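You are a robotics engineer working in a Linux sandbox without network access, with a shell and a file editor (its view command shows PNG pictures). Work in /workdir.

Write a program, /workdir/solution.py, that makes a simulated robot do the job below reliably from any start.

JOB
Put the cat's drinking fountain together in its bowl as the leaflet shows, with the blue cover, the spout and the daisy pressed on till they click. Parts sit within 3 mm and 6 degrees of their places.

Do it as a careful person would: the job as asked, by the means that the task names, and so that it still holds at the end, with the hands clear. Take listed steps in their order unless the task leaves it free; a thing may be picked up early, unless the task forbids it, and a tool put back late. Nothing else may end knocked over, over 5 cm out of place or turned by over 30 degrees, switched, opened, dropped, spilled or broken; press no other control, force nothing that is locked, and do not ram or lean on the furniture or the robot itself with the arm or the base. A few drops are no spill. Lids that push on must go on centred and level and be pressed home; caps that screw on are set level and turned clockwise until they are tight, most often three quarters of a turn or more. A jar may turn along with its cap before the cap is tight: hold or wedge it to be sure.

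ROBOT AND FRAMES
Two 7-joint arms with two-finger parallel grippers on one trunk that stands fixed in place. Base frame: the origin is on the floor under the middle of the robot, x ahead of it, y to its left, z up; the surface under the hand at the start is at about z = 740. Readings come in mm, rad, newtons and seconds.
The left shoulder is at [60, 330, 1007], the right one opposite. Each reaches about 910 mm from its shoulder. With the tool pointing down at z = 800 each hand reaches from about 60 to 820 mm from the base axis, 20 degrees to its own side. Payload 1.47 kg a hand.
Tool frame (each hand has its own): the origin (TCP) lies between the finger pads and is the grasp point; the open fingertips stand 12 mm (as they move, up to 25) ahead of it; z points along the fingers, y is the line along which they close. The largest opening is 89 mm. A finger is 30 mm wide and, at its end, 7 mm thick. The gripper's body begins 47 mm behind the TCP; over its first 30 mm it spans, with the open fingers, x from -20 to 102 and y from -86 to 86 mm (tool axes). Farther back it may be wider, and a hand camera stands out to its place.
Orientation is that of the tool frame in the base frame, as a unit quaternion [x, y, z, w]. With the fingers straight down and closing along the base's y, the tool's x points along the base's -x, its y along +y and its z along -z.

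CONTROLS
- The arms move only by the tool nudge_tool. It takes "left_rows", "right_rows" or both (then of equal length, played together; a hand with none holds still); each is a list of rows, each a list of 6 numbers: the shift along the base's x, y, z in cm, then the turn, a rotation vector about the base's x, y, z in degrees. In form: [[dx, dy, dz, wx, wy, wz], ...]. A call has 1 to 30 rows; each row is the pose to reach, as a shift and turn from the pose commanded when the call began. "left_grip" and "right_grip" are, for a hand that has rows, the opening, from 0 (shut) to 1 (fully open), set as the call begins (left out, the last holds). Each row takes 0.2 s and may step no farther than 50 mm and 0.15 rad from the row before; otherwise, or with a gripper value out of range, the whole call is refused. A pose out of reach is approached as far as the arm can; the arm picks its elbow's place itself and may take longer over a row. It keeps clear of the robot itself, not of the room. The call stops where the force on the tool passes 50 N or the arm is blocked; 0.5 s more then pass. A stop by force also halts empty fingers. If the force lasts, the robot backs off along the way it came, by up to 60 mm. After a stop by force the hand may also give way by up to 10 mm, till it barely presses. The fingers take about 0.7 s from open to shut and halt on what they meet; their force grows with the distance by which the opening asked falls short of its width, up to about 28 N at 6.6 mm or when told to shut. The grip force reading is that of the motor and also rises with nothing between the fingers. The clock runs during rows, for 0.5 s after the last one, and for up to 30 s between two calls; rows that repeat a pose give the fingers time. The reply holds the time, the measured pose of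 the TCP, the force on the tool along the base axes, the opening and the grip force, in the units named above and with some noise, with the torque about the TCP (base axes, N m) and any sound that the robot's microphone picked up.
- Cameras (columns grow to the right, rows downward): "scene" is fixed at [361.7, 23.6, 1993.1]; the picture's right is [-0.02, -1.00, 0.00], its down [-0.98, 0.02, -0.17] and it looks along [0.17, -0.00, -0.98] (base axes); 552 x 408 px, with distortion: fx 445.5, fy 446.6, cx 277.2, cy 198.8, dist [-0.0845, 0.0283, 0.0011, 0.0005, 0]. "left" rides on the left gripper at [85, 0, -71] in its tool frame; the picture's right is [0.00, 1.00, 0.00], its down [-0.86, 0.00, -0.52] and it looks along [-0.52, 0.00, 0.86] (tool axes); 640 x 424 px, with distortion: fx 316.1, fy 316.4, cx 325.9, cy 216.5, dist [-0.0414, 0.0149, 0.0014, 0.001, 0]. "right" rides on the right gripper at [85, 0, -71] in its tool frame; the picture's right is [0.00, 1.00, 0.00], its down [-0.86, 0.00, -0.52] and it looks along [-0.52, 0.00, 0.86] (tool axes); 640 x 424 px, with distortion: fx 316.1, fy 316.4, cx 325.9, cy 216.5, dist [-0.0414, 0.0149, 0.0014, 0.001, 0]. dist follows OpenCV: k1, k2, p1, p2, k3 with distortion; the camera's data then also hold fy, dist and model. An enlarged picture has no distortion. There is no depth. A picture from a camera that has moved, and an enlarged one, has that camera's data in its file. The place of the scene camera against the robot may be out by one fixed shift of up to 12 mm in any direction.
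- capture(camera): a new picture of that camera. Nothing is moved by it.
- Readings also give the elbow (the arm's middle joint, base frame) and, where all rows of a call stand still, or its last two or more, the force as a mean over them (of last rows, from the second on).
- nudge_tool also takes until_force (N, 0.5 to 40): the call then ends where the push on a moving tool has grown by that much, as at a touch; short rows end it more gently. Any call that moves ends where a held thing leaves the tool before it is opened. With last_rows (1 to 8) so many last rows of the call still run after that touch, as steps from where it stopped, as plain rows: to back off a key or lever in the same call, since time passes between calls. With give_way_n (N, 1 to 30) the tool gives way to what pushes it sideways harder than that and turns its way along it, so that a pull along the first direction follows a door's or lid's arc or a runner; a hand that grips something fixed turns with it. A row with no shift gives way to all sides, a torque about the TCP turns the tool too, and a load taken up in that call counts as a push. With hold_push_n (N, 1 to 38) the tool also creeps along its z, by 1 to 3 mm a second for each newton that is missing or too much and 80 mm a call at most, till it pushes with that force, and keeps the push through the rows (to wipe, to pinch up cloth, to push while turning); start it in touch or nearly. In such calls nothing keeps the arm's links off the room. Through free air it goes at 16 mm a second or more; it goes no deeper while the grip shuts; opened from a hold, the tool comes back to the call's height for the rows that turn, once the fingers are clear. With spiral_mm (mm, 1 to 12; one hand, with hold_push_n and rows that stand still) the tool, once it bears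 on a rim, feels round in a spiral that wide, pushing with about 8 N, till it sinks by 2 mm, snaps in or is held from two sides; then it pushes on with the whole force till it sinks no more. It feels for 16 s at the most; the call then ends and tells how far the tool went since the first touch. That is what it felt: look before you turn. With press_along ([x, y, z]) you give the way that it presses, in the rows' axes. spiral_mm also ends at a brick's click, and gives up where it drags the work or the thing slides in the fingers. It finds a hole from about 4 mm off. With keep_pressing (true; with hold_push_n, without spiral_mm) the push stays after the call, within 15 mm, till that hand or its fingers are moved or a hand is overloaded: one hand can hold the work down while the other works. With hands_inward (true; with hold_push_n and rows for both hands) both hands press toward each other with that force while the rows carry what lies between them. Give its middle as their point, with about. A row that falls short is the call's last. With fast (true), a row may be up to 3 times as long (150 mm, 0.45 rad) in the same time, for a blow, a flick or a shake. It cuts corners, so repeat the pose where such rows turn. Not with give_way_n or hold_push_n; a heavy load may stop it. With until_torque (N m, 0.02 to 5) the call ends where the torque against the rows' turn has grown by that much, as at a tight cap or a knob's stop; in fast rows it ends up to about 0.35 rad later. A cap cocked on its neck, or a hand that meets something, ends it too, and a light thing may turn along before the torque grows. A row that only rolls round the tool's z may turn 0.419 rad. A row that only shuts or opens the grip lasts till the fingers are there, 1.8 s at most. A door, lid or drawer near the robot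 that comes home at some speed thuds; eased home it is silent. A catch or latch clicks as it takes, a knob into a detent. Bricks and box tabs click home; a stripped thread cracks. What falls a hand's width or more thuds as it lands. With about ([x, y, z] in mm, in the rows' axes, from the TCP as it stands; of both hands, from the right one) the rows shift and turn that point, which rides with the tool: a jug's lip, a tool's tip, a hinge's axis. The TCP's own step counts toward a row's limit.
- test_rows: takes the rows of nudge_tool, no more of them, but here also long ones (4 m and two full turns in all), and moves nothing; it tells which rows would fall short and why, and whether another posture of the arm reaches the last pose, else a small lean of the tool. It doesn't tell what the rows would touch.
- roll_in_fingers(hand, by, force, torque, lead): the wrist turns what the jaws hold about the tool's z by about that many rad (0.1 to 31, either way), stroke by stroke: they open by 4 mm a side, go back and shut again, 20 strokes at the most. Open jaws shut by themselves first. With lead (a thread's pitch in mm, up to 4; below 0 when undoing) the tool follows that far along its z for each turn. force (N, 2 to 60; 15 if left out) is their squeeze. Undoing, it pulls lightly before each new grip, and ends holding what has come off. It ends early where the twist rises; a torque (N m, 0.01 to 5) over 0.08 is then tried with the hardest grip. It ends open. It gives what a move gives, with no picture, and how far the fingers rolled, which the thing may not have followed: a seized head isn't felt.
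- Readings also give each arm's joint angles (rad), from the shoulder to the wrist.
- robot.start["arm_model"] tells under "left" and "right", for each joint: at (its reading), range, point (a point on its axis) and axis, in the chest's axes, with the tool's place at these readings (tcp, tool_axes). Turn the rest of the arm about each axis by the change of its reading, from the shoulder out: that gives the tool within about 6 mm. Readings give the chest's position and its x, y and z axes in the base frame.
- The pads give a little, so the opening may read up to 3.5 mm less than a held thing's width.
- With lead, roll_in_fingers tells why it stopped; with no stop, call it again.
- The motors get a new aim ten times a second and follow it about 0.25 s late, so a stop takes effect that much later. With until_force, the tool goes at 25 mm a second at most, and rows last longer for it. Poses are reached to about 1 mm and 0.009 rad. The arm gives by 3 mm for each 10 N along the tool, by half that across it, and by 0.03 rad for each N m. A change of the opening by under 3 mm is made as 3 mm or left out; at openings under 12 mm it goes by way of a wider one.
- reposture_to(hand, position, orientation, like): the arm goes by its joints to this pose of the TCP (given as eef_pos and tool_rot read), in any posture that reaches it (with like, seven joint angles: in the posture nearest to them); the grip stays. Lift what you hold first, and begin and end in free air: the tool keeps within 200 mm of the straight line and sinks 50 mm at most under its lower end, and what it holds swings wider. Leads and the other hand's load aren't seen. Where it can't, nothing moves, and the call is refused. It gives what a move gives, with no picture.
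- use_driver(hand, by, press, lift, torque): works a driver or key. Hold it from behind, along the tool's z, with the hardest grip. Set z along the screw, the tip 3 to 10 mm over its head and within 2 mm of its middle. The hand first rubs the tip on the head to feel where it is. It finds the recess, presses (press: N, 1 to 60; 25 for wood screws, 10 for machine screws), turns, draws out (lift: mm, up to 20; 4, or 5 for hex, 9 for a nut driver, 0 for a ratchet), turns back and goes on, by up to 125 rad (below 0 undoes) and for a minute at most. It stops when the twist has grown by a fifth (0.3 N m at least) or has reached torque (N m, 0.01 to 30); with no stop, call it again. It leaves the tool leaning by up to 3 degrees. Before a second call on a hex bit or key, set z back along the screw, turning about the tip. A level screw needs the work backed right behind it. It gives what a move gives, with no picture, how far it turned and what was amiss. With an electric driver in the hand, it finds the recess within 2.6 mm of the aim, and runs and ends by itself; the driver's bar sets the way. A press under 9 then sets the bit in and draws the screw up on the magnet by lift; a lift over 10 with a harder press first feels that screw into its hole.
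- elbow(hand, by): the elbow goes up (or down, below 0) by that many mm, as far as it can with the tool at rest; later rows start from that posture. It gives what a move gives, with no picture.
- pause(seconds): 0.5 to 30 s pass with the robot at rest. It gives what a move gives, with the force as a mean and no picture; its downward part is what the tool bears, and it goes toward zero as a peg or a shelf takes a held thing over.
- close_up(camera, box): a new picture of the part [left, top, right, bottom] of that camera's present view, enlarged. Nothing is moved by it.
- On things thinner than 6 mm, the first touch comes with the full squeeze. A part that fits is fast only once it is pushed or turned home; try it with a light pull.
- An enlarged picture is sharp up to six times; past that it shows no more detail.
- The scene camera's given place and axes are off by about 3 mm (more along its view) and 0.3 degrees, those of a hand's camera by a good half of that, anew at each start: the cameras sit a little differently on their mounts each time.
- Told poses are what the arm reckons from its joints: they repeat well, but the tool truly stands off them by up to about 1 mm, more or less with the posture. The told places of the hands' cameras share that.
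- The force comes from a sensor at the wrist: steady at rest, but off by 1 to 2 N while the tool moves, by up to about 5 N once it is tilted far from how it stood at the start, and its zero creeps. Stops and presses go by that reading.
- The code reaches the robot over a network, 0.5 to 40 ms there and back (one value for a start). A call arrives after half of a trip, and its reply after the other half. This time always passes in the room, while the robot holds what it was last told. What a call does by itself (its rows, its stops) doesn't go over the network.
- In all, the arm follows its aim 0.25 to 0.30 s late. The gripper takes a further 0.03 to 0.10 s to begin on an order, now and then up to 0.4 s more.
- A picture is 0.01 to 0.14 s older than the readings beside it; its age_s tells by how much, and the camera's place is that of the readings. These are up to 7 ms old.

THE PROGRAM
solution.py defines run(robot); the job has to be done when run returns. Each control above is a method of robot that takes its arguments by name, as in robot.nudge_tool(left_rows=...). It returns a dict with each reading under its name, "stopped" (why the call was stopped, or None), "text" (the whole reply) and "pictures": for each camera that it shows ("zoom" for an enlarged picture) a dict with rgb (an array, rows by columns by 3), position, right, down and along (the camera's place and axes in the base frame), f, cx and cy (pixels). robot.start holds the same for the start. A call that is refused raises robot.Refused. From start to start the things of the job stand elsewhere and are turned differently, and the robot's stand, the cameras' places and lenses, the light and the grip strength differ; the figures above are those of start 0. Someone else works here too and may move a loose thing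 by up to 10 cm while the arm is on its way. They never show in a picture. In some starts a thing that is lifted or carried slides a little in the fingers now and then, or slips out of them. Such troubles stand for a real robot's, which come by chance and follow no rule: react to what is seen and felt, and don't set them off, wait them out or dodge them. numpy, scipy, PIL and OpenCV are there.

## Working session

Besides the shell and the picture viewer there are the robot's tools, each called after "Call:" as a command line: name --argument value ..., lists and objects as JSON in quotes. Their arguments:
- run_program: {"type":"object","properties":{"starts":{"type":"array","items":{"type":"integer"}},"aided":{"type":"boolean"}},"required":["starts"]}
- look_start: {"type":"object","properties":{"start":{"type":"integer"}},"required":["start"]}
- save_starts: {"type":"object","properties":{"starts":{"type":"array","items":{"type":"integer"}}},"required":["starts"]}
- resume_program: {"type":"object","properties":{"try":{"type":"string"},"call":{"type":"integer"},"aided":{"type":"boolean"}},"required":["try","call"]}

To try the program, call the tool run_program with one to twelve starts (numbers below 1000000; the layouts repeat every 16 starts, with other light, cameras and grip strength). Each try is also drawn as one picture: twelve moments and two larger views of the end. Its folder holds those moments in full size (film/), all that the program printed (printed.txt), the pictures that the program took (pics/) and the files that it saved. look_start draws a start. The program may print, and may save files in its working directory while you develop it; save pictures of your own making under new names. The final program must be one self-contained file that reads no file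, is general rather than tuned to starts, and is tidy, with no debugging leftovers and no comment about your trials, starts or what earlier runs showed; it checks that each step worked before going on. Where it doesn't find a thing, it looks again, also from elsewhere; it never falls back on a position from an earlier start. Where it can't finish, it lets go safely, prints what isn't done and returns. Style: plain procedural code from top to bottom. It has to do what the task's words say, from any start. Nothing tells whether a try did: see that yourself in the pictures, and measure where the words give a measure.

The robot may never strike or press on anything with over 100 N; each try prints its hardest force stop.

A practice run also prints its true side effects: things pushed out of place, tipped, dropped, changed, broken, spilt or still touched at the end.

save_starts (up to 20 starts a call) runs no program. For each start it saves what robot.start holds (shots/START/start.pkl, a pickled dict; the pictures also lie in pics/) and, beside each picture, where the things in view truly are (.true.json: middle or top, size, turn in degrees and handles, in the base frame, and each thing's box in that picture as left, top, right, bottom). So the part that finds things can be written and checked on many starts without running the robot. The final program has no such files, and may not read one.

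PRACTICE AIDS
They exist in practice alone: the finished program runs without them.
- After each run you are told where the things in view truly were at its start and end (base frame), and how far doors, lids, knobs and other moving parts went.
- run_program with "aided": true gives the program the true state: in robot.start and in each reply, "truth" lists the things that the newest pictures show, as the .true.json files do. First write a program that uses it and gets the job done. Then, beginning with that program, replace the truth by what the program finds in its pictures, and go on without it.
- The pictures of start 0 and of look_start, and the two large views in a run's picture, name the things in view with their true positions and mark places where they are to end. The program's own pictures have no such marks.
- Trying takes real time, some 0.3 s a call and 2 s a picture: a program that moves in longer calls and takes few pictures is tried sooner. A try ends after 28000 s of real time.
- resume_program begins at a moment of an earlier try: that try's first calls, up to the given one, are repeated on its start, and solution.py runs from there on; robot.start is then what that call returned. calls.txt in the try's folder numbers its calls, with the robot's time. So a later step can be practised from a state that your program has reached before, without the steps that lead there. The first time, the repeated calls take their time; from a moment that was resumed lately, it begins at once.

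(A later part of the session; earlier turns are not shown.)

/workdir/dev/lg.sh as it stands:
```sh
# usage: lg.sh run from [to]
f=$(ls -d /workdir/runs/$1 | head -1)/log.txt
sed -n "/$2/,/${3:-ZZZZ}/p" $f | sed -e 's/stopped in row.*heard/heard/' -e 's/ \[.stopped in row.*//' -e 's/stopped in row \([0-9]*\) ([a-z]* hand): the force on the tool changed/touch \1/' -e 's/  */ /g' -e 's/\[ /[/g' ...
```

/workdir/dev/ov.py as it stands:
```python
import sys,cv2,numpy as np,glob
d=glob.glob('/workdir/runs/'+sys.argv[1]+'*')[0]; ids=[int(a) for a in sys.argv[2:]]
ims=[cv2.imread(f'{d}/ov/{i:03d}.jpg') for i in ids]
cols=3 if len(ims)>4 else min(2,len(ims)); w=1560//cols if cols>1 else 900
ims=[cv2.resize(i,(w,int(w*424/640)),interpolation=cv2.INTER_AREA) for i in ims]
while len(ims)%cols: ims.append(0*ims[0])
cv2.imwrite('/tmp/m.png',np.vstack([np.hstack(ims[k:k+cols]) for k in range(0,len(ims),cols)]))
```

```bash
cd /workdir; sh dev/lg.sh 022_start1 "PART daisy" | head -50; echo; echo ==== 0; sh dev/lg.sh 022_start0 "PART dish"
```

```text
 775 PART daisy call 426 real 937
 775 plan 0.4s daisy left final grip 1 [709.4 162.6 777.6] beta -43 tilt 0 far 595 -> [629.7 0.9 898.6] beta 90 tilt 0 far 598
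 788 measure dish #126 q 0.84 n 419 [630.5 -0.8 829.9] yaw 30.2 lean 0.0 moved [0 -1.2 -0.1] | true d [1.5 0.2] z 830.0 yaw 121.0 tilt 0
 791 measure daisy #127 q 0.91 n 276 [707.4 161.2 739.8] yaw -27.3 lean 0.0 moved [-2 -1.4 -0.2] | true d [0.4 -0.8] z 740.0 yaw -147.0 tilt 0
 791 plan 0.4s daisy left final grip 1 [707.4 161.2 777.5] beta -43 tilt 0 far 593 -> [629.7 -0.3 898.6] beta 90 tilt 0 far 599
 799 measure daisy #128 q 0.97 n 255 [707.3 161.6 740 ] yaw -27.2 lean 0.0 moved [-0.1 0.3 0.2] | true d [0.3 -0.4] z 740.0 yaw -147.0 tilt 0
 803 reply [707.0, 161.2, 776.8] F [-0.5, 0.3, -0.4] gap 47.7 he held thing left the tool; the commanded p []
 805 took daisy gap 47.7 in hand [-0.1 -0 36.8]
 805 reply [707.4, 161.3, 786.5] F [-0.4, 0.5, -0.5] gap 48.1 he held thing left the tool; the commanded p []
 806 PRINT Setback: the daisy slipped out of the fingers.
 806 PART daisy call 440 real 963
 814 survey 12s {} [array([870., -78., 740.])]
 814 PRINT Setback: the daisy can't be found.
 814 PART daisy call 448 real 974
 814 survey 4s {} [array([870., -78., 740.])]
 814 PRINT Setback: the daisy can't be found.
 814 PART daisy call 454 real 978
 814 survey 4s {} [array([870., -78., 740.])]
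 814 PRINT Setback: the daisy can't be found.
 814 PART daisy call 460 real 982
 814 survey 4s {} [array([870 , -78.5, 740 ])]
 814 PRINT Setback: the daisy can't be found.
 814 PART daisy call 466 real 986
 814 survey 4s {} [array([870., -78., 740.])]
 814 PRINT Setback: the daisy can't be found.
 814 PART daisy call 472 real 990
 814 survey 4s {} [array([870 , -78.5, 740 ])]
 814 PRINT Setback: the daisy can't be found.
 814 PART daisy call 478 real 994
 814 survey 4s {} [array([870., -78., 740.])]
 814 PRINT Setback: the daisy can't be found.
 814 PRINT Not done: the daisy is not in place.
 814 END ['bowl', 'motor', 'rotor', 'cover', 'foam ring', 'spout', 'tray', 'first filter', 'second filter', 'dish'] 2 
 814 true cordless pump motor [629.0, 0.0, 764.0] -90.0 0 [748.0, 781.0]
 814 true pump rotor [629.0, 1.0, 775.0] 147.0 0 [762.0, 788.0]
 814 true foam ring [628.0, 0.0, 787.0] 17.0 0 [778.0, 796.0]
 814 true filter tray [630.0, -1.0, 813.0] -90.0 0 [800.0, 826.0]
 814 true carbon filter [630.0, 41.0, 815.0] 90.0 0 [803.0, 827.0]
 814 true carbon filter [630.0, -42.0, 815.0] -90.0 0 [803.0, 827.0]
 814 true drinking dish [629.0, -1.0, 838.0] 121.0 0 [830.0, 846.0]
 814 true rotor cover [629.0, 0.0, 792.0] -71.0 0 [778.0, 805.0]
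 814 true riser spout [629.0, 0.0, 832.0] -11.0 0 [793.0, 871.0]
 814 true plastic daisy [200.0, 490.0, 972.0] -41.0 0 [958.0, 986.0]

==== 0
 693 PART dish call 414 real 800
 693 plan 6.1s dish right final grip 0 [770 -452 769.3] beta -35 tilt 22 far 597 -> [543.5 51 859.3] beta -158 tilt 22 far 517
 707 measure dish #117 q 0.69 n 511 #118 q 0.71 n 511 [840.1 -379.6 740.3] yaw -0.0 lean 0.1 moved [-1.1 1.3 0.3] | true d [1.1 0.4] z 740.0 yaw 30.0 tilt 0
 707 plan 5.6s dish right final grip 0 [769 -450.7 769.7] beta -35 tilt 22 far 596 -> [543.5 51 859.3] beta -158 tilt 22 far 517
 720 measure dish #119 q 0.73 n 421 [839.9 -379.7 740.5] yaw -0.0 lean 0.1 moved [-0.2 -0.1 0.2] | true d [0.9 0.3] z 740.0 yaw 30.0 tilt 0
 730 took dish gap 4.8 in hand [0 -82.3 64.1]
 736 held #120 q 0.81 n 357 #121 q 0.81 n 357 moved [0.6 0.4 0.2] [-0.3 0.2 0.3] gap 4.8 | true d [1.1 0.5] z 891.0 yaw 29.0 tilt 0
 743 PRINT Setback: the dish doesn't sit in the fingers as it should.
 743 PART dish call 433 real 858
 757 reply [416.4, -247.4, 774.0] F [0.0, 0.4, 1.0] gap 4.3 touch; the commanded pose now lies on the r []
 759 lowered to 5.1 off [0.4 -0.9] F [0 0.4 1 ]
 763 plan 21.3s dish right final grip 0 [416 -247.2 769.3] beta 2 tilt 22 far 304 -> [543.5 51 859.3] beta -158 tilt 22 far 517
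 789 measure dish #122 q 0.13 n 358 #123 q 0.27 n 285 #124 q 0.81 n 511 [389.3 -149.3 740.2] yaw 60.0 lean 0.1 moved [-0.7 0.7 0.2] | true d [0.3 0.7] z 740.0 yaw 89
 789 plan 19.6s dish right final grip 1 [318.2 -78.2 769.7] beta 1 tilt 22 far 295 -> [544.3 -49.6 859.3] beta 90 tilt 22 far 400
 819 measure dish #125 q 0.77 n 415 [389.9 -149.5 740.4] yaw 60.0 lean 0.0 moved [0.6 -0.2 0.2] | true d [0.9 0.5] z 740.0 yaw 89.0 tilt 0
 826 took dish gap 4.8 in hand [0.7 82.3 64.6]
 832 held #126 q 0.79 n 336 #127 q 0.79 n 337 moved [0.1 -0.9 0.9] [0.6 0.2 0 ] gap 4.8 | true d [0.7 0.5] z 889.0 yaw 89.0 tilt 1
 838 held #128 q 0.82 n 341 #129 q 0.81 n 341 moved [-0.1 -0.4 0.8] [0.5 -0.2 -0 ] gap 4.8 | true d [0.5 1.2] z 913.0 yaw 90.0 tilt 1
 839 measure spout #130 q 0.00 n 0 None moved 
 846 held #131 q 0.79 n 340 #132 q 0.79 n 340 moved [0 -0.1 0.2] [0.1 0.1 0 ] gap 4.8 | true d [0.2 0.9] z 877.0 yaw 90.0 tilt 0
 848 measure spout #133 q 0.00 n 0 None moved 
 850 held #134 q 0.81 n 333 #135 q 0.81 n 333 moved [-0 -0 0.1] [0.1 -0 -0 ] gap 4.8 | true d [0.8 1 ] z 863.0 yaw 90.0 tilt 0
 852 measure spout #136 q 0.61 n 81 [633 -0.9 793.1] yaw 15.4 lean 0.0 moved [2 -2.2 0.1] | true d [2 -0.9] z 793.0 yaw -85.0 tilt 0
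 860 reply [561.9, 70.2, 859.2] F [-1.1, 0.5, -0.3] gap 4.8 touch; the commanded pose now lies on the ro []
 862 lowered to 0.2 off [1.5 1.4] F [-1.1 0.5 -0.3]
 862 eased True 0.2
 870 measure spout #137 q 0.88 n 171 [633 0.1 793 ] yaw 15.4 lean 0.0 moved [0.1 1 0 ] | true d [1 0.1] z 793.0 yaw -85.0 tilt 1
 872 measure dish #138 q 0.77 n 452 [633.9 0 830.2] yaw 60.4 lean 0.2 moved [0.9 -0.1 0.2] | true d [-0.1 -0 ] z 830.0 yaw 90.0 tilt 0
 872 PART daisy call 483 real 1039
 872 plan 1.0s daisy right final grip 1 [830.1 -33.7 775.3] beta 10 tilt 30 far 640 -> [641.6 0.2 896.3] beta 151 tilt 30 far 724
 876 measure daisy #139 q 0.98 n 311 [836.6 -28.8 740.2] yaw 1.6 lean 0.0 moved [-0.8 0.4 0.2] | true d [0.6 0.2] z 740.0 yaw 122.0 tilt 0
 876 plan 1.0s daisy right final grip 1 [829.3 -33.3 775.5] beta 11 tilt 30 far 639 -> [641.6 0.2 896.3] beta 151 tilt 30 far 724
 885 measure daisy #140 q 0.98 n 294 [836.7 -29 740.5] yaw 1.6 lean 0.0 moved [0.1 -0.2 0.3] | true d [0.7 -0 ] z 740.0 yaw 122.0 tilt 0
 892 took daisy gap 48.0 in hand [-11 -0 35.2]
 899 held #141 q 0.93 n 212 #142 q 0.92 n 212 moved [0 0 0.] [-0.1 -0.4 0.1] gap 48.0 | true d [-0.1 0.4] z 888.0 yaw 121.0 tilt 0
 904 held #143 q 0.89 n 212 #144 q 0.88 n 212 moved [-0.1 0 0.1] [-0.1 0.1 -0 ] gap 48.0 | true d [0.6 -0.2] z 915.0 yaw 91.0 tilt 0
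 905 measure spout #145 q 0.00 n 0 None moved 
 905 PRINT Setback: the bowl is no longer where it was.
 905 PART daisy call 502 real 1071
 916 reply [442.6, -94.1, 775.8] F [-1.4, -0.8, 0.4] gap 48.0 touch; the commanded pose now lies on the r []
 920 lowered to -0.2 off [0 0.2] F [-1.4 -0.8 0.4]
 924 plan 0.4s daisy left final grip 1 [450 -90 777.6] beta 17 tilt 0 far 497 -> [633 0.1 898.6] beta 90 tilt 0 far 601
 938 measure dish #146 q 0.83 n 428 [634.5 -1.2 830 ] yaw 60.4 lean 0.0 moved [0.6 -1.2 0 ] | true d [0.5 -1.2] z 830.0 yaw 90.0 tilt 0
 942 measure daisy #147 q 0.85 n 276 [451 -90.8 739.9] yaw 0.2 lean 0.0 moved [1 -0.8 -0.1] | true d [1 -0.8] z 740.0 yaw 120.0 tilt 0
 942 plan 0.4s daisy left final grip 1 [451 -90.8 777.6] beta 17 tilt 0 far 499 -> [633.6 -1.1 898.6] beta 90 tilt 0 far 603
 950 measure daisy #148 q 0.86 n 255 [450.5 -90.7 739.8] yaw 0.1 lean 0.0 moved [-0.5 0.1 -0.1] | true d [0.5 -0.7] z 740.0 yaw 120.0 tilt 0
 959 took daisy gap 48.4 in hand [-0.1 -0 38 ]
 966 held #149 q 0.74 n 200 #150 q 0.73 n 198 moved [-0.1 0.2 -0 ] [-0.7 0.1 -0.5] gap 48.4 | true d [0.3 -0.8] z 889.0 yaw 120.0 tilt 0
 971 held #151 q 0.76 n 200 #152 q 0.76 n 200 moved [0 0 -0.] [-0.1 0 -0.1] gap 48.4 | true d [0.7 -1 ] z 916.0 yaw 90.0 tilt 1
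 972 measure spout #153 q 0.70 n 173 [633.4 -0.7 793 ] yaw 15.4 lean 0.0 moved [-0.3 0.4 0 ] | true d [1.4 -0.7] z 793.0 yaw -85.0 tilt 1
 976 held #154 q 0.86 n 223 #155 q 0.62 n 218 moved [-0.3 -0 -0.3] [0.3 -0.3 0.5] gap 53.2 | true d [0.4 -0.6] z 878.0 yaw 90.0 tilt 1
 977 measure spout #156 q 0.97 n 34 [632.2 1.1 793.2] yaw 15.4 lean 0.0 moved [-1.1 1.8 0.2] | true d [0.2 1.1] z 793.0 yaw -85.0 tilt 1
 980 reply [631.8, 0.1, 899.8] F [-0.4, -0.6, 0.7] gap 53.2 touch; the commanded pose now lies on the ro []
 984 lowered to 1.2 off [-0.4 -0.6] F [-0.4 -0.6 0.7]
 984 eased True 1.2
 990 measure spout #157 q 0.00 n 0 None moved 
 991 measure daisy #158 q 0.90 n 260 [631.7 -0.2 862.3] yaw -30.4 lean 0.3 moved [-0.6 -1.3 1.3] | true d [0.7 -1.1] z 862.0 yaw 90.0 tilt 0
 993 press [631.7 -0.2 913 ] beta -30 tilt 0 far 604
 993 reply [632.0, -0.2, 919.0] F [0.0, -0.1, 0.0] gap 0.0 []
 996 reply [631.8, -0.3, 914.4] F [0.2, -0.1, 0.7] gap 0.0 touch; the commanded pose now lies on the ro []
 999 reply [631.0, 0.3, 914.0] F [0.6, -0.7, 2.5] gap 0.0 []
 1000 reply [630.9, -0.6, 913.8] F [0.2, -0.1, 5.8] gap 0.0 []
 1001 reply [631.2, 0.1, 913.7] F [0.2, -0.4, 7.8] gap 0.0 []
 1003 reply [631.2, 0.2, 913.6] F [0.6, -0.9, 10.4] gap 0.0 []
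 1004 reply [631.1, 0.1, 913.5] F [0.3, -0.7, 13.8] gap 0.0 []
 1005 reply [631.7, 0.0, 913.4] F [-0.1, -0.1, 16.2] gap 0.0 []
 1007 reply [631.4, 0.0, 913.2] F [0.1, -0.3, 19.6] gap 0.0 []
 1008 reply [630.7, -0.1, 912.5] F [0.7, -0.8, 20.8] gap 0.0 ['heard: snap']
 1009 reply [631.3, -0.5, 916.5] F [0.1, -0.2, 0.0] gap 0.0 []
 1012 reply [631.5, -0.4, 942.2] F [0.0, -0.1, -0.2] gap 0.0 []
 1013 pressed 3
 1019 PRINT The fountain is together.
 1019 END ['bowl', 'motor', 'rotor', 'cover', 'foam ring', 'spout', 'tray', 'first filter', 'second filter', 'dish', 'daisy'] 3 
 1019 true cordless pump motor [631.0, 0.0, 764.0] 90.0 0 [748.0, 781.0]
 1019 true pump rotor [632.0, 0.0, 775.0] -149.0 0 [762.0, 788.0]
 1019 true foam ring [632.0, 1.0, 787.0] -106.0 0 [778.0, 796.0]
 1019 true filter tray [631.0, 0.0, 813.0] 90.0 0 [800.0, 826.0]
 1019 true carbon filter [631.0, 41.0, 815.0] 90.0 0 [803.0, 827.0]
 1019 true carbon filter [631.0, -42.0, 815.0] -90.0 0 [803.0, 827.0]
 1019 true drinking dish [632.0, 1.0, 838.0] 90.0 0 [830.0, 846.0]
 1019 true rotor cover [631.0, 0.0, 792.0] 18.0 0 [778.0, 805.0]
 1019 true riser spout [631.0, 0.0, 832.0] -85.0 0 [793.0, 871.0]
 1019 true plastic daisy [631.0, 0.0, 875.0] 90.0 0 [861.0, 889.0]
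```

View /workdir/runs/022_start7/film.png

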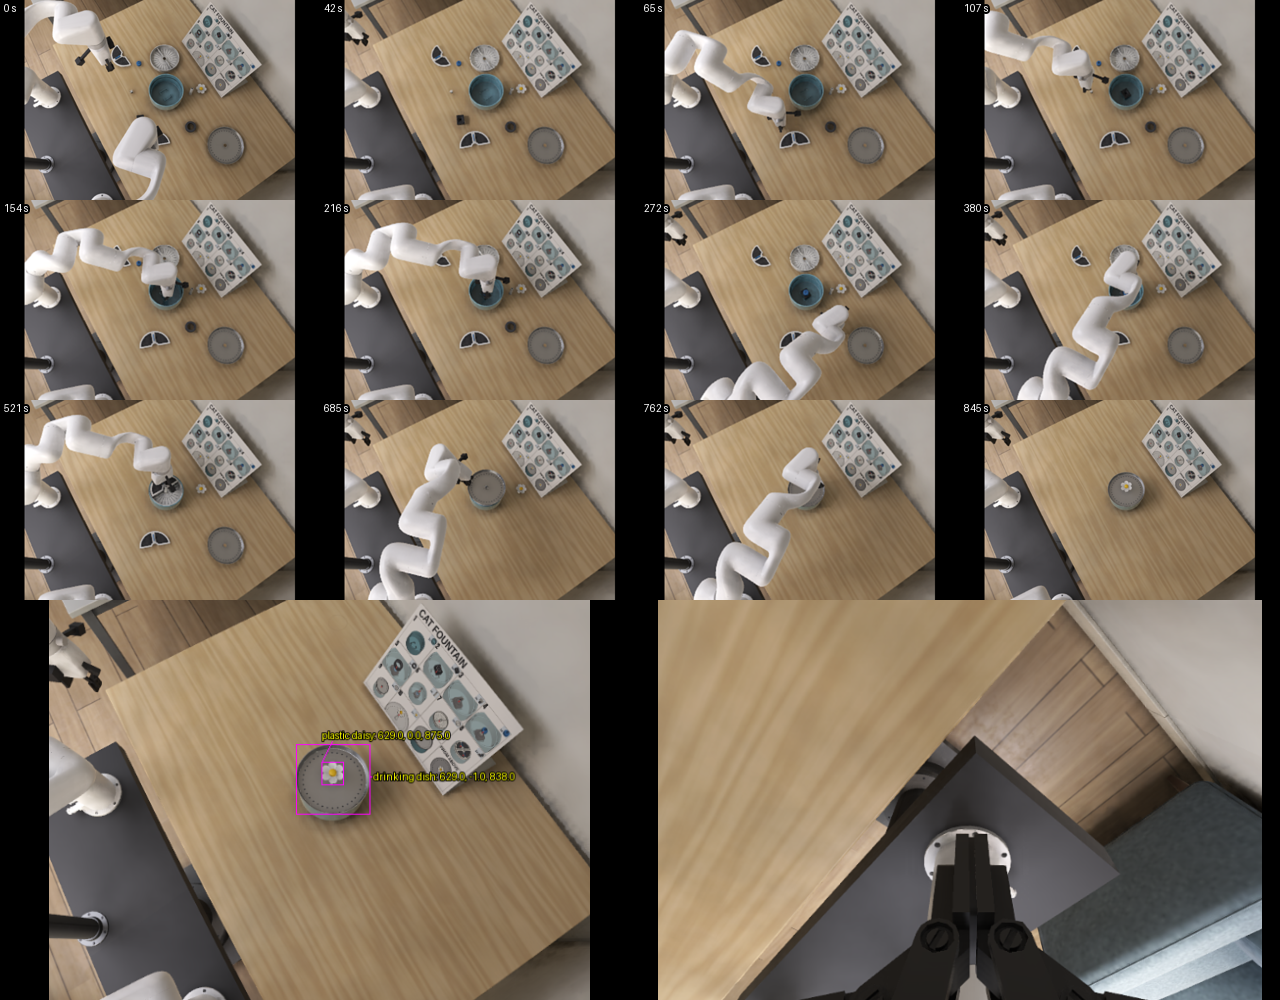

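```bash
cd /workdir; python3 dev/ov.py 022_start0 121 122 123 143 145 153; sh dev/lg.sh 022_start0 "PART motor" "PART rotor" | head -30; echo; sh dev/lg.sh 022_start2 "PART tray" "PART first" | head -50
```

```text
 35 PART motor call 19 real 43
 35 plan 0.3s motor left final grip 0 [554.6 207.1 776 ] beta -82 tilt 0 far 434 -> [630.3 0.8 784 ] beta 30 tilt 0 far 583
 49 measure bowl #4 q 0.91 n 502 [631.1 -0.3 739.7] yaw 90.0 lean 0.0 moved [0.9 -1.1 -0.3] | true d [1.2 -0.3] z 740.0 yaw -90.0 tilt 0
 54 measure motor #5 q 0.79 n 383 [554.5 205.1 739.8] yaw -6.0 lean 0.0 moved [-0.1 -2 -0.2] | true d [-0.5 -0.9] z 740.0 yaw 174.0 tilt 0
 54 plan 0.2s motor left final grip 0 [554.5 205.1 775.8] beta -82 tilt 0 far 434 -> [631.1 -0.3 784 ] beta 30 tilt 0 far 584
 60 measure motor #6 q 0.00 n 374 None moved 
 60 PRINT Setback: the motor is no longer where it was.
 60 PART motor call 30 real 64
 70 survey 17s {'tray': ([768.0, 251.0], 0), 'dish': ([841.0, -381.0], 0), 'first filter': ([616.0, 375.0], 0), 'second filter': ([510.0, -323.0], 0), 'daisy': ([837
 70 plan 2.3s motor left STAGE0 grip 1 [642.3 226.2 782 ] beta 95 tilt 45 far 529 -> [587.1 180 766.4] beta -164 tilt 45 far 663
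 85 measure motor #7 q 0.29 n 110 #8 q 0.69 n 358 #9 q 0.31 n 110 #10 q 0.36 n 96 #11 q 0.55 n 122 [646.4 213.4 738.6] yaw -4.5 lean 0.4 moved [6.5 13.5 -26.4] | tru
 85 plan 0.9s motor left final grip 1 [646.5 213.6 775.8] beta 7 tilt 0 far 522 -> [631.1 -0.3 785.2] beta 120 tilt 0 far 584
 98 measure motor #12 q 0.72 n 378 [647.3 212.8 738.9] yaw -4.3 lean 0.4 moved [0.9 -0.6 0.3] | true d [1.3 -0.1] z 740.0 yaw 175.0 tilt 0
 107 took motor gap 40.0 in hand [0 0 37.6]
 113 held #13 q 0.66 n 319 #14 q 0.68 n 320 moved [-0.5 -0 0.1] [0.1 -0.3 0 ] gap 40.0 | true d [0.1 0.1] z 846.0 yaw 175.0 tilt 0
 119 held #15 q 0.68 n 320 #16 q 0.66 n 319 moved [-0 -0.1 0 ] [0.2 0.3 0 ] gap 40.0 | true d [-0.1 -0.6] z 846.0 yaw 90.0 tilt 1
 121 measure bowl #17 q 0.84 n 409 [629.9 -1 739.9] yaw 90.0 lean 0.1 moved [-1.2 -0.7 -0.1] | true d [-0 -1.] z 740.0 yaw -90.0 tilt 0
 128 held #18 q 0.72 n 319 #19 q 0.69 n 320 moved [0.4 0.1 -0.1] [-0 0.6 0.4] gap 40.0 | true d [0.2 -0.9] z 764.0 yaw 90.0 tilt 0
 130 measure bowl #20 q 0.65 n 140 [630.2 -0.6 740.3] yaw 89.5 lean 0.0 moved [0.3 0.4 0.3] | true d [0.3 -0.6] z 740.0 yaw -90.0 tilt 0
 132 reply [630.3, -1.3, 784.7] F [0.1, -0.1, 0.4] gap 40.0 touch; the commanded pose now lies on the ro []
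 137 lowered to -0.9 off [-0.1 -0.2] F [0.1 -0.1 0.4]
 137 eased True -0.9
 146 measure bowl #21 q 0.71 n 360 [630.3 -0.9 739.9] yaw 90.0 lean 0.1 moved [0.1 -0.3 -0.1] | true d [0.3 -0.9] z 740.0 yaw -90.0 tilt 0
 147 measure motor #22 q 0.86 n 391 [630.6 -1.2 747.8] yaw -90.0 lean 0.4 moved [0.3 -0.3 -0.2] | true d [0.5 -1.2] z 748.0 yaw 90.0 tilt 0
 147 PART rotor call 78 real 171

 390 PART tray call 239 real 449
 390 plan 8.2s tray left STAGE0 grip 4 [734.2 307.6 775.7] beta 50 tilt 0 far 599 -> [681.8 338.6 775.7] beta -166 tilt 0 far 546
 409 measure tray #66 q 0.82 n 947 [795 249.5 739.7] yaw -12.3 lean 0.0 moved [-1.5 -1.4 -0.3] | true d [-0 0.5] z 740.0 yaw -12.0 tilt 0
 409 plan 8.0s tray left STAGE0 grip 4 [732.6 306.2 775.5] beta 50 tilt 0 far 597 -> [681.8 338.6 775.7] beta -166 tilt 0 far 546
 426 measure tray #67 q 0.98 n 765 [795.2 249.4 739.9] yaw -12.3 lean 0.0 moved [0.2 -0.1 0.2] | true d [0.2 0.4] z 740.0 yaw -12.0 tilt 0
 432 took tray gap 4.3 in hand [0.2 84.3 35.6]
 438 held #68 q 0.92 n 686 #69 q 0.92 n 687 moved [0.4 -0.7 0.4] [0.2 -0.2 -0.4] gap 4.3 | true d [0.9 0.2] z 889.0 yaw -12.0 tilt 0
 449 reply [638.8, 500.9, 775.3] F [0.0, -0.1, 0.4] gap 4.3 touch; the commanded pose now lies on the ro []
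 453 lowered to -0.2 off [0.3 -0.1] F [0 -0.1 0.4]
 456 PART tray call 258 real 534
 456 plan 1.0s tray left final grip 0 [636.7 396.7 770.8] beta 38 tilt 0 far 505 -> [663.5 -48.6 830.8] beta -146 tilt 0 far 640
 466 measure bowl #70 q 0.81 n 382 [630.8 -50.6 740.1] yaw 91.4 lean 0.0 moved [0.4 -1.1 0.1] | true d [0.7 -0.6] z 740.0 yaw -90.0 tilt 0
 471 measure tray #71 q 0.96 n 807 [659.9 420.9 739.8] yaw -44.9 lean 0.0 moved [-0.1 0.9 -0.2] | true d [0.9 0.9] z 740.0 yaw -45.0 tilt 0
 471 plan 0.8s tray left final grip 0 [636.6 397.6 770.6] beta 38 tilt 0 far 505 -> [663.9 -49.9 830.8] beta -146 tilt 0 far 641
 481 measure tray #72 q 0.99 n 697 [660.1 420.7 740 ] yaw -44.9 lean 0.1 moved [0.2 -0.2 0.2] | true d [1.1 0.8] z 740.0 yaw -45.0 tilt 0
 487 took tray gap 2.9 in hand [32.7 -0 30.8]
 487 reply [636.1, 397.4, 826.1] F [0.2, 0.1, -0.4] gap 0.0 he held thing left the tool; the commanded p []
 489 PRINT Setback: the tray slipped out of the fingers.
 489 PART tray call 272 real 567
 496 survey 12s {'dish': ([701.0, -494.0], 0), 'first filter': ([506.0, 252.0], 0), 'tray': ([660.0, 422.0], 0), 'second filter': ([402.0, -272.0], 0), 'daisy': ([61
 496 plan 0.7s tray left final grip 0 [636.7 398.6 770.8] beta 38 tilt 0 far 505 -> [663.9 -49.9 830.8] beta -146 tilt 0 far 641
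 506 measure tray #73 q 0.96 n 817 [659.1 419.7 739.7] yaw -45.1 lean 0.0 moved [-1 -2.3 -0.3] | true d [0.1 -0.3] z 740.0 yaw -45.0 tilt 0
 506 plan 0.7s tray left final grip 0 [635.7 396.4 770.5] beta 38 tilt 0 far 503 -> [663.9 -49.9 830.8] beta -146 tilt 0 far 641
 516 measure tray #74 q 0.99 n 694 [659 419.7 740 ] yaw -45.1 lean 0.1 moved [-0.1 -0 0.3] | true d [-0 -0.3] z 740.0 yaw -45.0 tilt 0
 522 took tray gap 2.9 in hand [32.7 0 30.9]
 528 held #75 q 0.98 n 536 #76 q 0.98 n 536 moved [-0 -0.1 -0.2] [-0.1 -0 -0 ] gap 2.9 | true d [0.6 0.6] z 888.0 yaw -45.0 tilt 0
 536 held #77 q 0.95 n 536 #78 q 0.95 n 536 moved [0 0 -0.] [0 0 0.1] gap 2.9 | true d [0.8 0.1] z 916.0 yaw -89.0 tilt 0
 537 measure spout #79 q 0.00 n 0 None moved 
 542 held #80 q 0.96 n 536 #81 q 0.96 n 536 moved [-0 0 -0.] [-0 -0 -0.] gap 2.9 | true d [0.2 -0.1] z 878.0 yaw -89.0 tilt 0
 544 measure spout #82 q 0.77 n 30 [629.8 -50.1 793 ] yaw 16.4 lean 0.0 moved [-1.2 0.7 0 ] | true d [-0.2 -0.1] z 793.0 yaw -98.0 tilt 0
 548 held #83 q 0.95 n 536 #84 q 0.95 n 536 moved [0 0 0.] [-0 -0 0.] gap 2.9 | true d [1.1 -0.7] z 864.0 yaw -89.0 tilt 0
 549 measure spout #85 q 1.00 n 93 [630.4 -50.4 793.1] yaw 16.4 lean 0.0 moved [0.6 -0.3 0.1] | true d [0.4 -0.4] z 793.0 yaw -98.0 tilt 0
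 566 reply [597.4, -51.2, 830.7] F [0.0, -0.1, 0.3] gap 2.9 ouch; the commanded pose now lies on the row []
 568 lowered to 0.1 off [-0.1 -0.1] F [0 -0.1 0.3]
 568 eased True 0.1
 576 measure bowl #86 q 0.83 n 299 [630.8 -50.2 739.7] yaw 91.4 lean 0.0 moved [0.7 -0.1 -0.3] | true d [0.8 -0.1] z 740.0 yaw -90.0 tilt 0
 577 measure tray #87 q 0.91 n 710 [630 -50.3 799.6] yaw -88.7 lean 0.1 moved [-0.9 0 -0.4] | true d [0 -0.3] z 800.0 yaw -89.0 tilt 0
 577 PART first filter call 324 real 674
```

View /tmp/m.png

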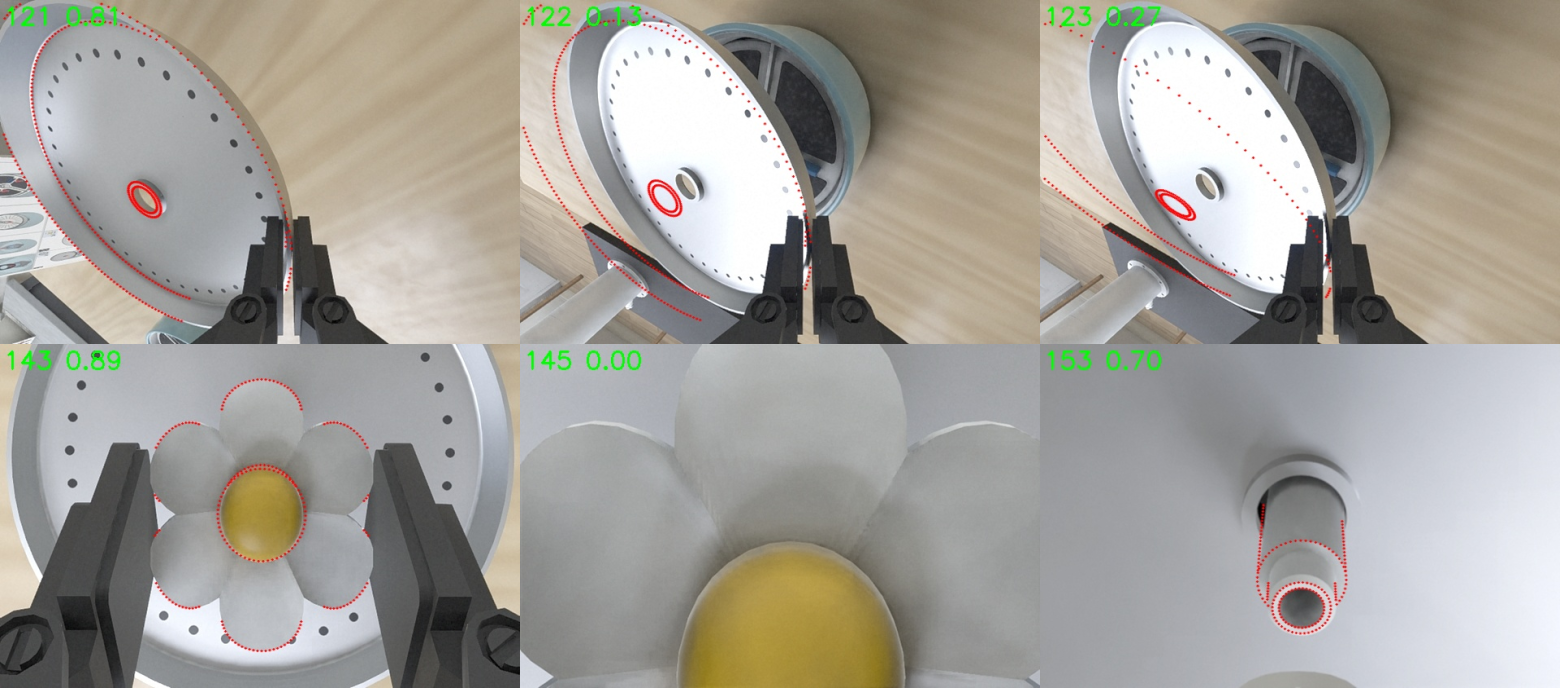

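```bash
cd /workdir; ls runs/022_start1 runs/022_start0/pics | head -30; sed -n 434,442p runs/022_start1/calls.txt | cut -c1-400; echo; grep -n "daisy" dev/e*.py dev/x1.py | cut -c1-200 | head -20; cat dev/x1.py | head -50
```

```text
runs/022_start0/pics:
000_left.json
000_left.png
000_right.json
000_right.png
000_scene.json
000_scene.png
005_zoom.json
005_zoom.png
012_zoom.json
012_zoom.png
015_zoom.json
015_zoom.png
016_zoom.json
016_zoom.png
017_zoom.json
017_zoom.png
018_zoom.json
018_zoom.png
019_zoom.json
019_zoom.png
020_zoom.json
020_zoom.png
024_zoom.json
024_zoom.png
030_zoom.json
030_zoom.png
034_zoom.json
034_zoom.png
039_zoom.json
434 792.8 s nudge_tool
435 798.2 s nudge_tool
436 799.2 s pause
437 799.2 s close_up
438 803.2 s nudge_tool
439 805.0 s nudge_tool
440 806.0 s nudge_tool
441 808.7 s nudge_tool
442 814.3 s nudge_tool

dev/e1.py:30:    look('right',c('plastic daisy'),0,0,170,35,off=0.2)
dev/e3.py:16:    for h,n,w,tip,yaw,rad,hh in [('right','riser spout',16,803,-90,50,39),('left','rotor cover',30,749,90,22,12),('right','plastic daisy',54,755,-57-90+60,30,12),('left','pump rotor',18,7
dev/e4.py:25:    side2('right',c('plastic daisy'),25,17,200,28,'daisy',tilt=60)
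dev/e7.py:70:    P=c('plastic daisy')
dev/e7.py:71:    off=pick(h,P,180,19,21,34,'daisy',rad=35)
dev/e7.py:72:    tr('daisy')
dev/e7.py:74:    zoom(h,[630,100,890],40,'daisyhigh')
dev/e7.py:76:    zoom(h,[630,100,880],40,'daisyover')
dev/e7.py:79:    tr('daisy')
dev/e7.py:82:    tr('daisy')
dev/e7.py:85:    zoom(h,[630,100,880],40,'daisydone')
dev/x1.py:3:    for name,gs in (('daisy',[(grip((0,0,25),0,19.6,2.7,spare=5),[19,18,15,0]),(grip((0,0,21),30,54,5),[53,50,47]),(grip((0,0,21),0,58.4,5),[56,53,50])]),('foam ring',[(FOAM['grips'][0],[5
def _run(robot):
    job=get_ready(robot); survey(job); find_bowl(job); D=[]
    for name,gs in (('daisy',[(grip((0,0,25),0,19.6,2.7,spare=5),[19,18,15,0]),(grip((0,0,21),30,54,5),[53,50,47]),(grip((0,0,21),0,58.4,5),[56,53,50])]),('foam ring',[(FOAM['grips'][0],[55,52,48])])):
      for g,asks in gs:
        MODELS[name]['grips']=[g]; model=MODELS[name]
        for ask in asks:
            plan=plan_for(job,name); hold=inverse(job.poses[name])@plan.tool; use(job,plan.hand)
            travel(job,backed(plan.tool,30),g['open']); see_again(job,name,14,180)
            plan=plan_for(job,name); hold=inverse(job.poses[name])@plan.tool
            glide(job,backed(plan.tool,30),10); see_again(job,name,4,4); tool=job.poses[name]@hold
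            glide(job,tool,4); settle(job,tool); p0=look(job,model,job.poses[name],8)
            set_gap(job,ask); r=job.reading; _log('GRIP',name,g['width'],ask,read(job,'finger_gap'),read(job,'grasp_force'),read(job,'force'))
            p1=look(job,model,job.poses[name],8); ih=inverse(tool_pose(job))@job.poses[name]; g1=read(job,'finger_gap')
            glide(job,shifted(tool,25*Z),8); p2=look(job,model,tool_pose(job)@ih,8); _log('  lifted',read(job,'finger_gap'),read(job,'grasp_force'),_true(name,tool_pose(job)@ih),(tool_pose(job)@ih)[:3,3])
            D.append(dict(name=name,width=g['width'],ask=ask,gaps=(g['open'],g1,read(job,'finger_gap')),pose=job.poses[name],ih=ih,pics=[{k:(np.uint8(v) if k=='rgb' else v) for k,v in p.items() if k not in('smooth','field')} for p in (p0,p1,p2)]))
            glide(job,tool,4,until_force=4); set_gap(job,g['open']); glide(job,backed(tool,30))
            _pickle.dump(D,open('data.pkl','wb'))
```

```bash
cd /workdir; for r in 022_start2 022_start7; do sh dev/lg.sh $r "PART daisy" END; done; grep -h "left the tool\|held thing" runs/*/log.txt | cut -c1-140 | sort | uniq | head -40
```

```text
 808 PART daisy call 450 real 939
 808 plan 0.4s daisy right final grip 1 [619.5 -283.8 777.6] beta -22 tilt 0 far 486 -> [630.3 -49.6 898.6] beta 95 tilt 0 far 576
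 813 measure daisy #128 q 0.91 n 276 [619.9 -284.2 739.9] yaw 13.3 lean 0.0 moved [0.4 -0.4 -0.1] | true d [0.9 -0.2] z 740.0 yaw 73.0 tilt 0
 813 plan 0.4s daisy right final grip 1 [619.9 -284.2 777.5] beta -21 tilt 0 far 486 -> [630.3 -49.6 898.6] beta 95 tilt 0 far 576
 821 measure daisy #129 q 0.82 n 255 [619.5 -284.1 739.8] yaw 13.2 lean 0.0 moved [-0.5 0.1 -0.1] | true d [0.5 -0.1] z 740.0 yaw 73.0 tilt 0
 826 reply [619.8, -284.4, 777.6] F [-0.1, 0.2, 0.7] gap 48.7 the held thing left the tool; the commanded []
 828 took daisy gap 48.7 in hand [-0.5 -0 37.8]
 835 held #130 q 0.76 n 197 #131 q 0.83 n 196 moved [1 0.1 0.4] [-0.1 0.1 -0.3] gap 47.5 | true d [0.6 0 ] z 888.0 yaw 74.0 tilt 0
 840 held #132 q 0.76 n 196 #133 q 0.75 n 189 moved [-0.2 0 0.2] [-0.1 -0.2 -0.1] gap 47.5 | true d [0.8 0.1] z 916.0 yaw 91.0 tilt 0
 841 measure spout #134 q 0.83 n 168 [630.3 -49.6 793 ] yaw 16.4 lean 0.0 moved [0.1 0 -0 ] | true d [0.3 0.4] z 793.0 yaw -98.0 tilt 0
 846 held #135 q 0.88 n 227 #136 q 0.73 n 227 moved [-0.5 0 -0.4] [0.1 -0.5 0 ] gap 54.0 | true d [-0.5 -0.4] z 879.0 yaw 92.0 tilt 0
 847 measure spout #137 q 1.00 n 29 [628.9 -50.1 793.1] yaw 16.4 lean 0.0 moved [-1.4 -0.5 0.1] | true d [-1.1 -0.2] z 793.0 yaw -98.0 tilt 0
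 851 reply [628.9, -49.8, 899.9] F [0.1, 0.0, 0.5] gap 54.0 touch; the commanded pose now lies on the r []
 856 lowered to 1.0 off [0.3 0.5] F [0.1 0 0.5]
 856 eased True 1.0
 862 measure spout #138 q 0.00 n 0 None moved 
 864 measure daisy #139 q 0.95 n 260 [629.9 -49.9 862 ] yaw 31.1 lean 0.2 moved [1 0.2 1 ] | true d [-0.1 0.1] z 862.0 yaw 91.0 tilt 0
 866 press [629.9 -49.9 913 ] beta -15 tilt 0 far 580
 866 reply [629.7, -49.4, 919.8] F [0.0, 0.0, -0.1] gap 0.0 []
 869 reply [631.0, -50.0, 918.6] F [0.1, 0.0, 0.0] gap 0.0 []
 870 reply [628.8, -50.4, 918.9] F [0.1, 0.2, -0.1] gap 0.0 []
 871 reply [630.4, -50.0, 918.9] F [0.0, 0.0, -0.1] gap 0.0 []
 872 reply [630.5, -49.9, 914.8] F [0.0, 0.0, 0.6] gap 0.0 touch; the commanded pose now lies on the r []
 875 reply [628.8, -49.9, 914.4] F [0.5, 0.3, 2.6] gap 0.0 []
 876 reply [629.1, -50.2, 914.2] F [0.8, 0.4, 5.8] gap 0.0 []
 878 reply [630.1, -49.7, 914.1] F [0.1, 0.0, 8.4] gap 0.0 []
 879 reply [629.4, -49.8, 914.2] F [0.6, -0.2, 11.5] gap 0.0 []
 880 reply [629.2, -50.3, 914.1] F [0.6, 0.4, 13.6] gap 0.0 []
 882 reply [629.9, -49.9, 913.9] F [0.0, 0.1, 16.2] gap 0.0 []
 883 reply [629.6, -50.1, 913.9] F [0.3, 0.0, 19.5] gap 0.0 []
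 884 reply [629.6, -50.0, 913.7] F [0.2, 0.1, 21.6] gap 0.0 []
 886 reply [629.6, -50.1, 913.7] F [0.6, -0.1, 23.8] gap 0.0 []
 887 reply [629.4, -49.8, 913.7] F [0.3, -0.1, 27.1] gap 0.0 []
 888 reply [629.5, -50.5, 912.8] F [0.4, 0.2, 29.2] gap 0.0 ['heard: snap']
 890 reply [629.8, -49.8, 917.5] F [0.0, 0.0, -0.2] gap 0.0 []
 892 reply [630.0, -49.6, 942.5] F [0.1, 0.1, -0.2] gap 0.0 []
 894 pressed 3
 899 PRINT The fountain is together.
 899 END ['bowl', 'motor', 'rotor', 'cover', 'foam ring', 'spout', 'tray', 'first filter', 'second filter', 'dish', 'daisy'] 3 
 703 PART daisy call 414 real 835
 703 plan 0.9s daisy right final grip 1 [810.6 -77.4 776.2] beta 1 tilt 24 far 623 -> [636.8 0.4 897.2] beta 151 tilt 24 far 699
 707 measure daisy #122 q 0.95 n 303 [817 -73.9 740.2] yaw -10.0 lean 0.0 moved [-0.1 1.2 0.2] | true d [1 1.1] z 740.0 yaw -10.0 tilt 0
 707 plan 1.1s daisy right final grip 1 [810.4 -76.3 776.4] beta 1 tilt 24 far 623 -> [636.8 0.4 897.2] beta 151 tilt 24 far 699
 716 measure daisy #123 q 0.99 n 279 [816.6 -73.8 740.4] yaw -10.0 lean 0.0 moved [-0.4 0.1 0.2] | true d [0.6 1.2] z 740.0 yaw -10.0 tilt 0
 726 took daisy gap 48.2 in hand [-8.6 -0 36.8]
 732 held #124 q 0.86 n 214 #125 q 0.84 n 214 moved [0.2 0.2 -0 ] [-0.3 -0.3 -0.6] gap 48.2 | true d [1.2 0.3] z 888.0 yaw -10.0 tilt 0
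 737 held #126 q 0.83 n 213 #127 q 0.85 n 213 moved [-0 0.2 0.1] [-0.4 0.3 -0 ] gap 48.2 | true d [0.5 0.5] z 916.0 yaw -29.0 tilt 1
 738 measure spout #128 q 0.00 n 0 None moved 
 738 PRINT Setback: the bowl is no longer where it was.
 738 PART daisy call 435 real 872
 748 reply [415.5, -5.8, 777.1] F [-0.2, -0.4, 0.2] gap 48.2 touch; the commanded pose now lies on the r []
 752 lowered to 0.0 off [0.6 -0.3] F [-0.2 -0.4 0.2]
 756 plan 0.4s daisy right final grip 1 [420 0 777.6] beta 2 tilt 0 far 413 -> [629.8 0.3 898.6] beta 151 tilt 0 far 599
 762 measure dish #129 q 0.80 n 417 [630 -0.4 830.4] yaw 31.2 lean 0.0 moved [0.3 0.1 0.4] | true d [1 0.6] z 830.0 yaw -71.0 tilt 0
 766 measure daisy #130 q 0.92 n 276 [421.7 -0.1 740.2] yaw 13.8 lean 0.0 moved [1.7 -0.1 0.2] | true d [1.7 0.9] z 740.0 yaw 14.0 tilt 0
 766 plan 0.4s daisy right final grip 1 [421.7 -0.1 777.8] beta 1 tilt 0 far 414 -> [630.1 0.3 898.6] beta 151 tilt 0 far 599
 774 measure daisy #131 q 0.95 n 255 [421 -0.4 740.2] yaw 13.8 lean 0.0 moved [-0.7 -0.3 0 ] | true d [1 0.6] z 740.0 yaw 14.0 tilt 0
 781 took daisy gap 49.0 in hand [-0.7 0 38.4]
 788 held #132 q 0.78 n 200 #133 q 0.78 n 200 moved [-0.1 0.1 -0.2] [-0.6 0.3 -0.3] gap 48.2 | true d [0 0.8] z 889.0 yaw 14.0 tilt 0
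 793 held #134 q 0.72 n 198 #135 q 0.71 n 196 moved [0.2 0.1 -0.2] [-0.2 0.2 -0.1] gap 48.2 | true d [0.9 -0.2] z 915.0 yaw -29.0 tilt 0
 794 measure spout #136 q 0.86 n 169 [629.6 -0.1 793 ] yaw 46.2 lean 0.0 moved [-0.4 -0.4 -0 ] | true d [0.6 -0.1] z 793.0 yaw -21.0 tilt 0
 798 held #137 q 0.82 n 220 #138 q 0.72 n 220 moved [-0.4 -0.1 -0.3] [0.4 -0.2 0.4] gap 53.3 | true d [0.5 0.5] z 878.0 yaw -30.0 tilt 1
 800 measure spout #139 q 0.95 n 39 [629.3 -0 793 ] yaw 46.2 lean 0.0 moved [-0.3 0 -0 ] | true d [0.3 -0 ] z 793.0 yaw -21.0 tilt 0
 803 reply [630.1, -0.2, 900.3] F [0.0, -0.2, 0.6] gap 53.3 touch; the commanded pose now lies on the r []
 808 lowered to 1.6 off [0 -0.] F [0 -0.2 0.6]
 808 eased True 1.6
 814 measure spout #140 q 0.00 n 0 None moved 
 815 measure daisy #141 q 0.90 n 259 [629.6 -0.2 862.3] yaw -29.2 lean 0.1 moved [0.3 -0.1 1.3] | true d [0.6 0.8] z 862.0 yaw -29.0 tilt 0
 817 press [629.6 -0.2 913 ] beta -30 tilt 0 far 602
 817 reply [629.5, -0.2, 918.7] F [0.2, -0.1, 0.0] gap 0.0 []
 820 reply [629.8, -0.3, 914.4] F [0.1, -0.1, 0.3] gap 0.0 touch; the commanded pose now lies on the ro []
 822 reply [628.7, -0.2, 914.2] F [1.0, -0.3, 2.8] gap 0.0 []
 824 reply [629.1, -0.4, 914.0] F [0.3, 0.1, 5.9] gap 0.0 []
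 825 reply [629.2, -0.4, 913.9] F [0.4, -0.1, 8.3] gap 0.0 []
 826 reply [629.0, -0.4, 913.8] F [0.2, -0.2, 10.2] gap 0.0 []
 828 reply [629.4, -0.4, 913.7] F [0.2, 0.0, 13.9] gap 0.0 []
 829 reply [629.0, -0.5, 913.7] F [0.2, -0.3, 15.9] gap 0.0 []
 830 reply [629.2, -0.6, 913.5] F [-0.1, 0.0, 19.0] gap 0.0 []
 832 reply [629.2, -0.4, 913.4] F [0.0, -0.4, 20.9] gap 0.0 []
 833 reply [629.3, -0.6, 913.4] F [0.2, 0.0, 23.3] gap 0.0 []
 834 reply [629.5, 0.1, 912.4] F [0.3, -0.3, 25.4] gap 0.0 ['heard: snap']
 836 reply [630.4, -0.2, 917.4] F [0.0, -0.4, -0.2] gap 0.0 []
 838 reply [629.9, -0.1, 942.3] F [0.2, -0.1, 0.4] gap 0.0 []
 840 pressed 3
 845 PRINT The fountain is together.
 845 END ['bowl', 'motor', 'rotor', 'cover', 'foam ring', 'spout', 'tray', 'first filter', 'second filter', 'dish', 'daisy'] 3 
  113    reply [406.9, 125.6, 856.4] F [-0.2, -0.2, -0.1] gap 0.0 stopped in row 9 (left hand): the held thing left the tool;  ['stopped in 
  116    reply [466.4, -0.2, 790.4] F [0.6, -0.5, 2.5] gap 0.0 stopped in row 1 (right hand): the held thing left the tool; ['stopped in row
  245    reply [473.5, -14.7, 779.1] F [-0.3, 0.1, 0.6] gap 50.8 stopped in row 4 (right hand): the held thing left the tool; ['stopped in r
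  274    reply [373.0, -135.6, 766.5] F [0.1, -0.2, -0.2] gap 53.9 he held thing left the tool; the commanded p []
  307    reply [542.5, -125.8, 766.6] F [0.1, 0.0, 0.0] gap 52.8 stopped in row 4 (left hand): the held thing left the tool;  ['stopped in r
  419    reply [690.7, 426.4, 921.5] F [-0.1, 0.0, 0.5] gap 0.0 he held thing left the tool; the commanded p ['heard: thud']
  487    reply [636.1, 397.4, 826.1] F [0.2, 0.1, -0.4] gap 0.0 he held thing left the tool; the commanded p []
  803    reply [707.0, 161.2, 776.8] F [-0.5, 0.3, -0.4] gap 47.7 he held thing left the tool; the commanded p []
  805    reply [707.4, 161.3, 786.5] F [-0.4, 0.5, -0.5] gap 48.1 he held thing left the tool; the commanded p []
  826    reply [619.8, -284.4, 777.6] F [-0.1, 0.2, 0.7] gap 48.7 the held thing left the tool; the commanded  []
 1075    reply [414.4, 92.5, 787.3] F [-0.1, 0.2, 0.2] gap 18.2 stopped in row 4 (left hand): the held thing left the tool;  ['stopped in ro
 1077    reply [414.0, 92.5, 807.3] F [-0.4, 0.0, 0.2] gap 17.3 stopped in row 5 (left hand): the held thing left the tool;  ['stopped in ro
 1108    reply [414.7, 92.0, 789.4] F [0.2, 0.8, 2.9] gap 15.7 stopped in row 3 (left hand): the held thing left the tool;  ['stopped in row
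 1474    reply [413.9, 4.4, 787.5] F [-0.6, 1.2, -1.1] gap 18.5 stopped in row 4 (left hand): the held thing left the tool;  ['stopped in ro
 1476    reply [413.5, 5.0, 817.2] F [-0.9, 1.4, -1.1] gap 17.2 stopped in row 6 (left hand): the held thing left the tool;  ['stopped in ro
```

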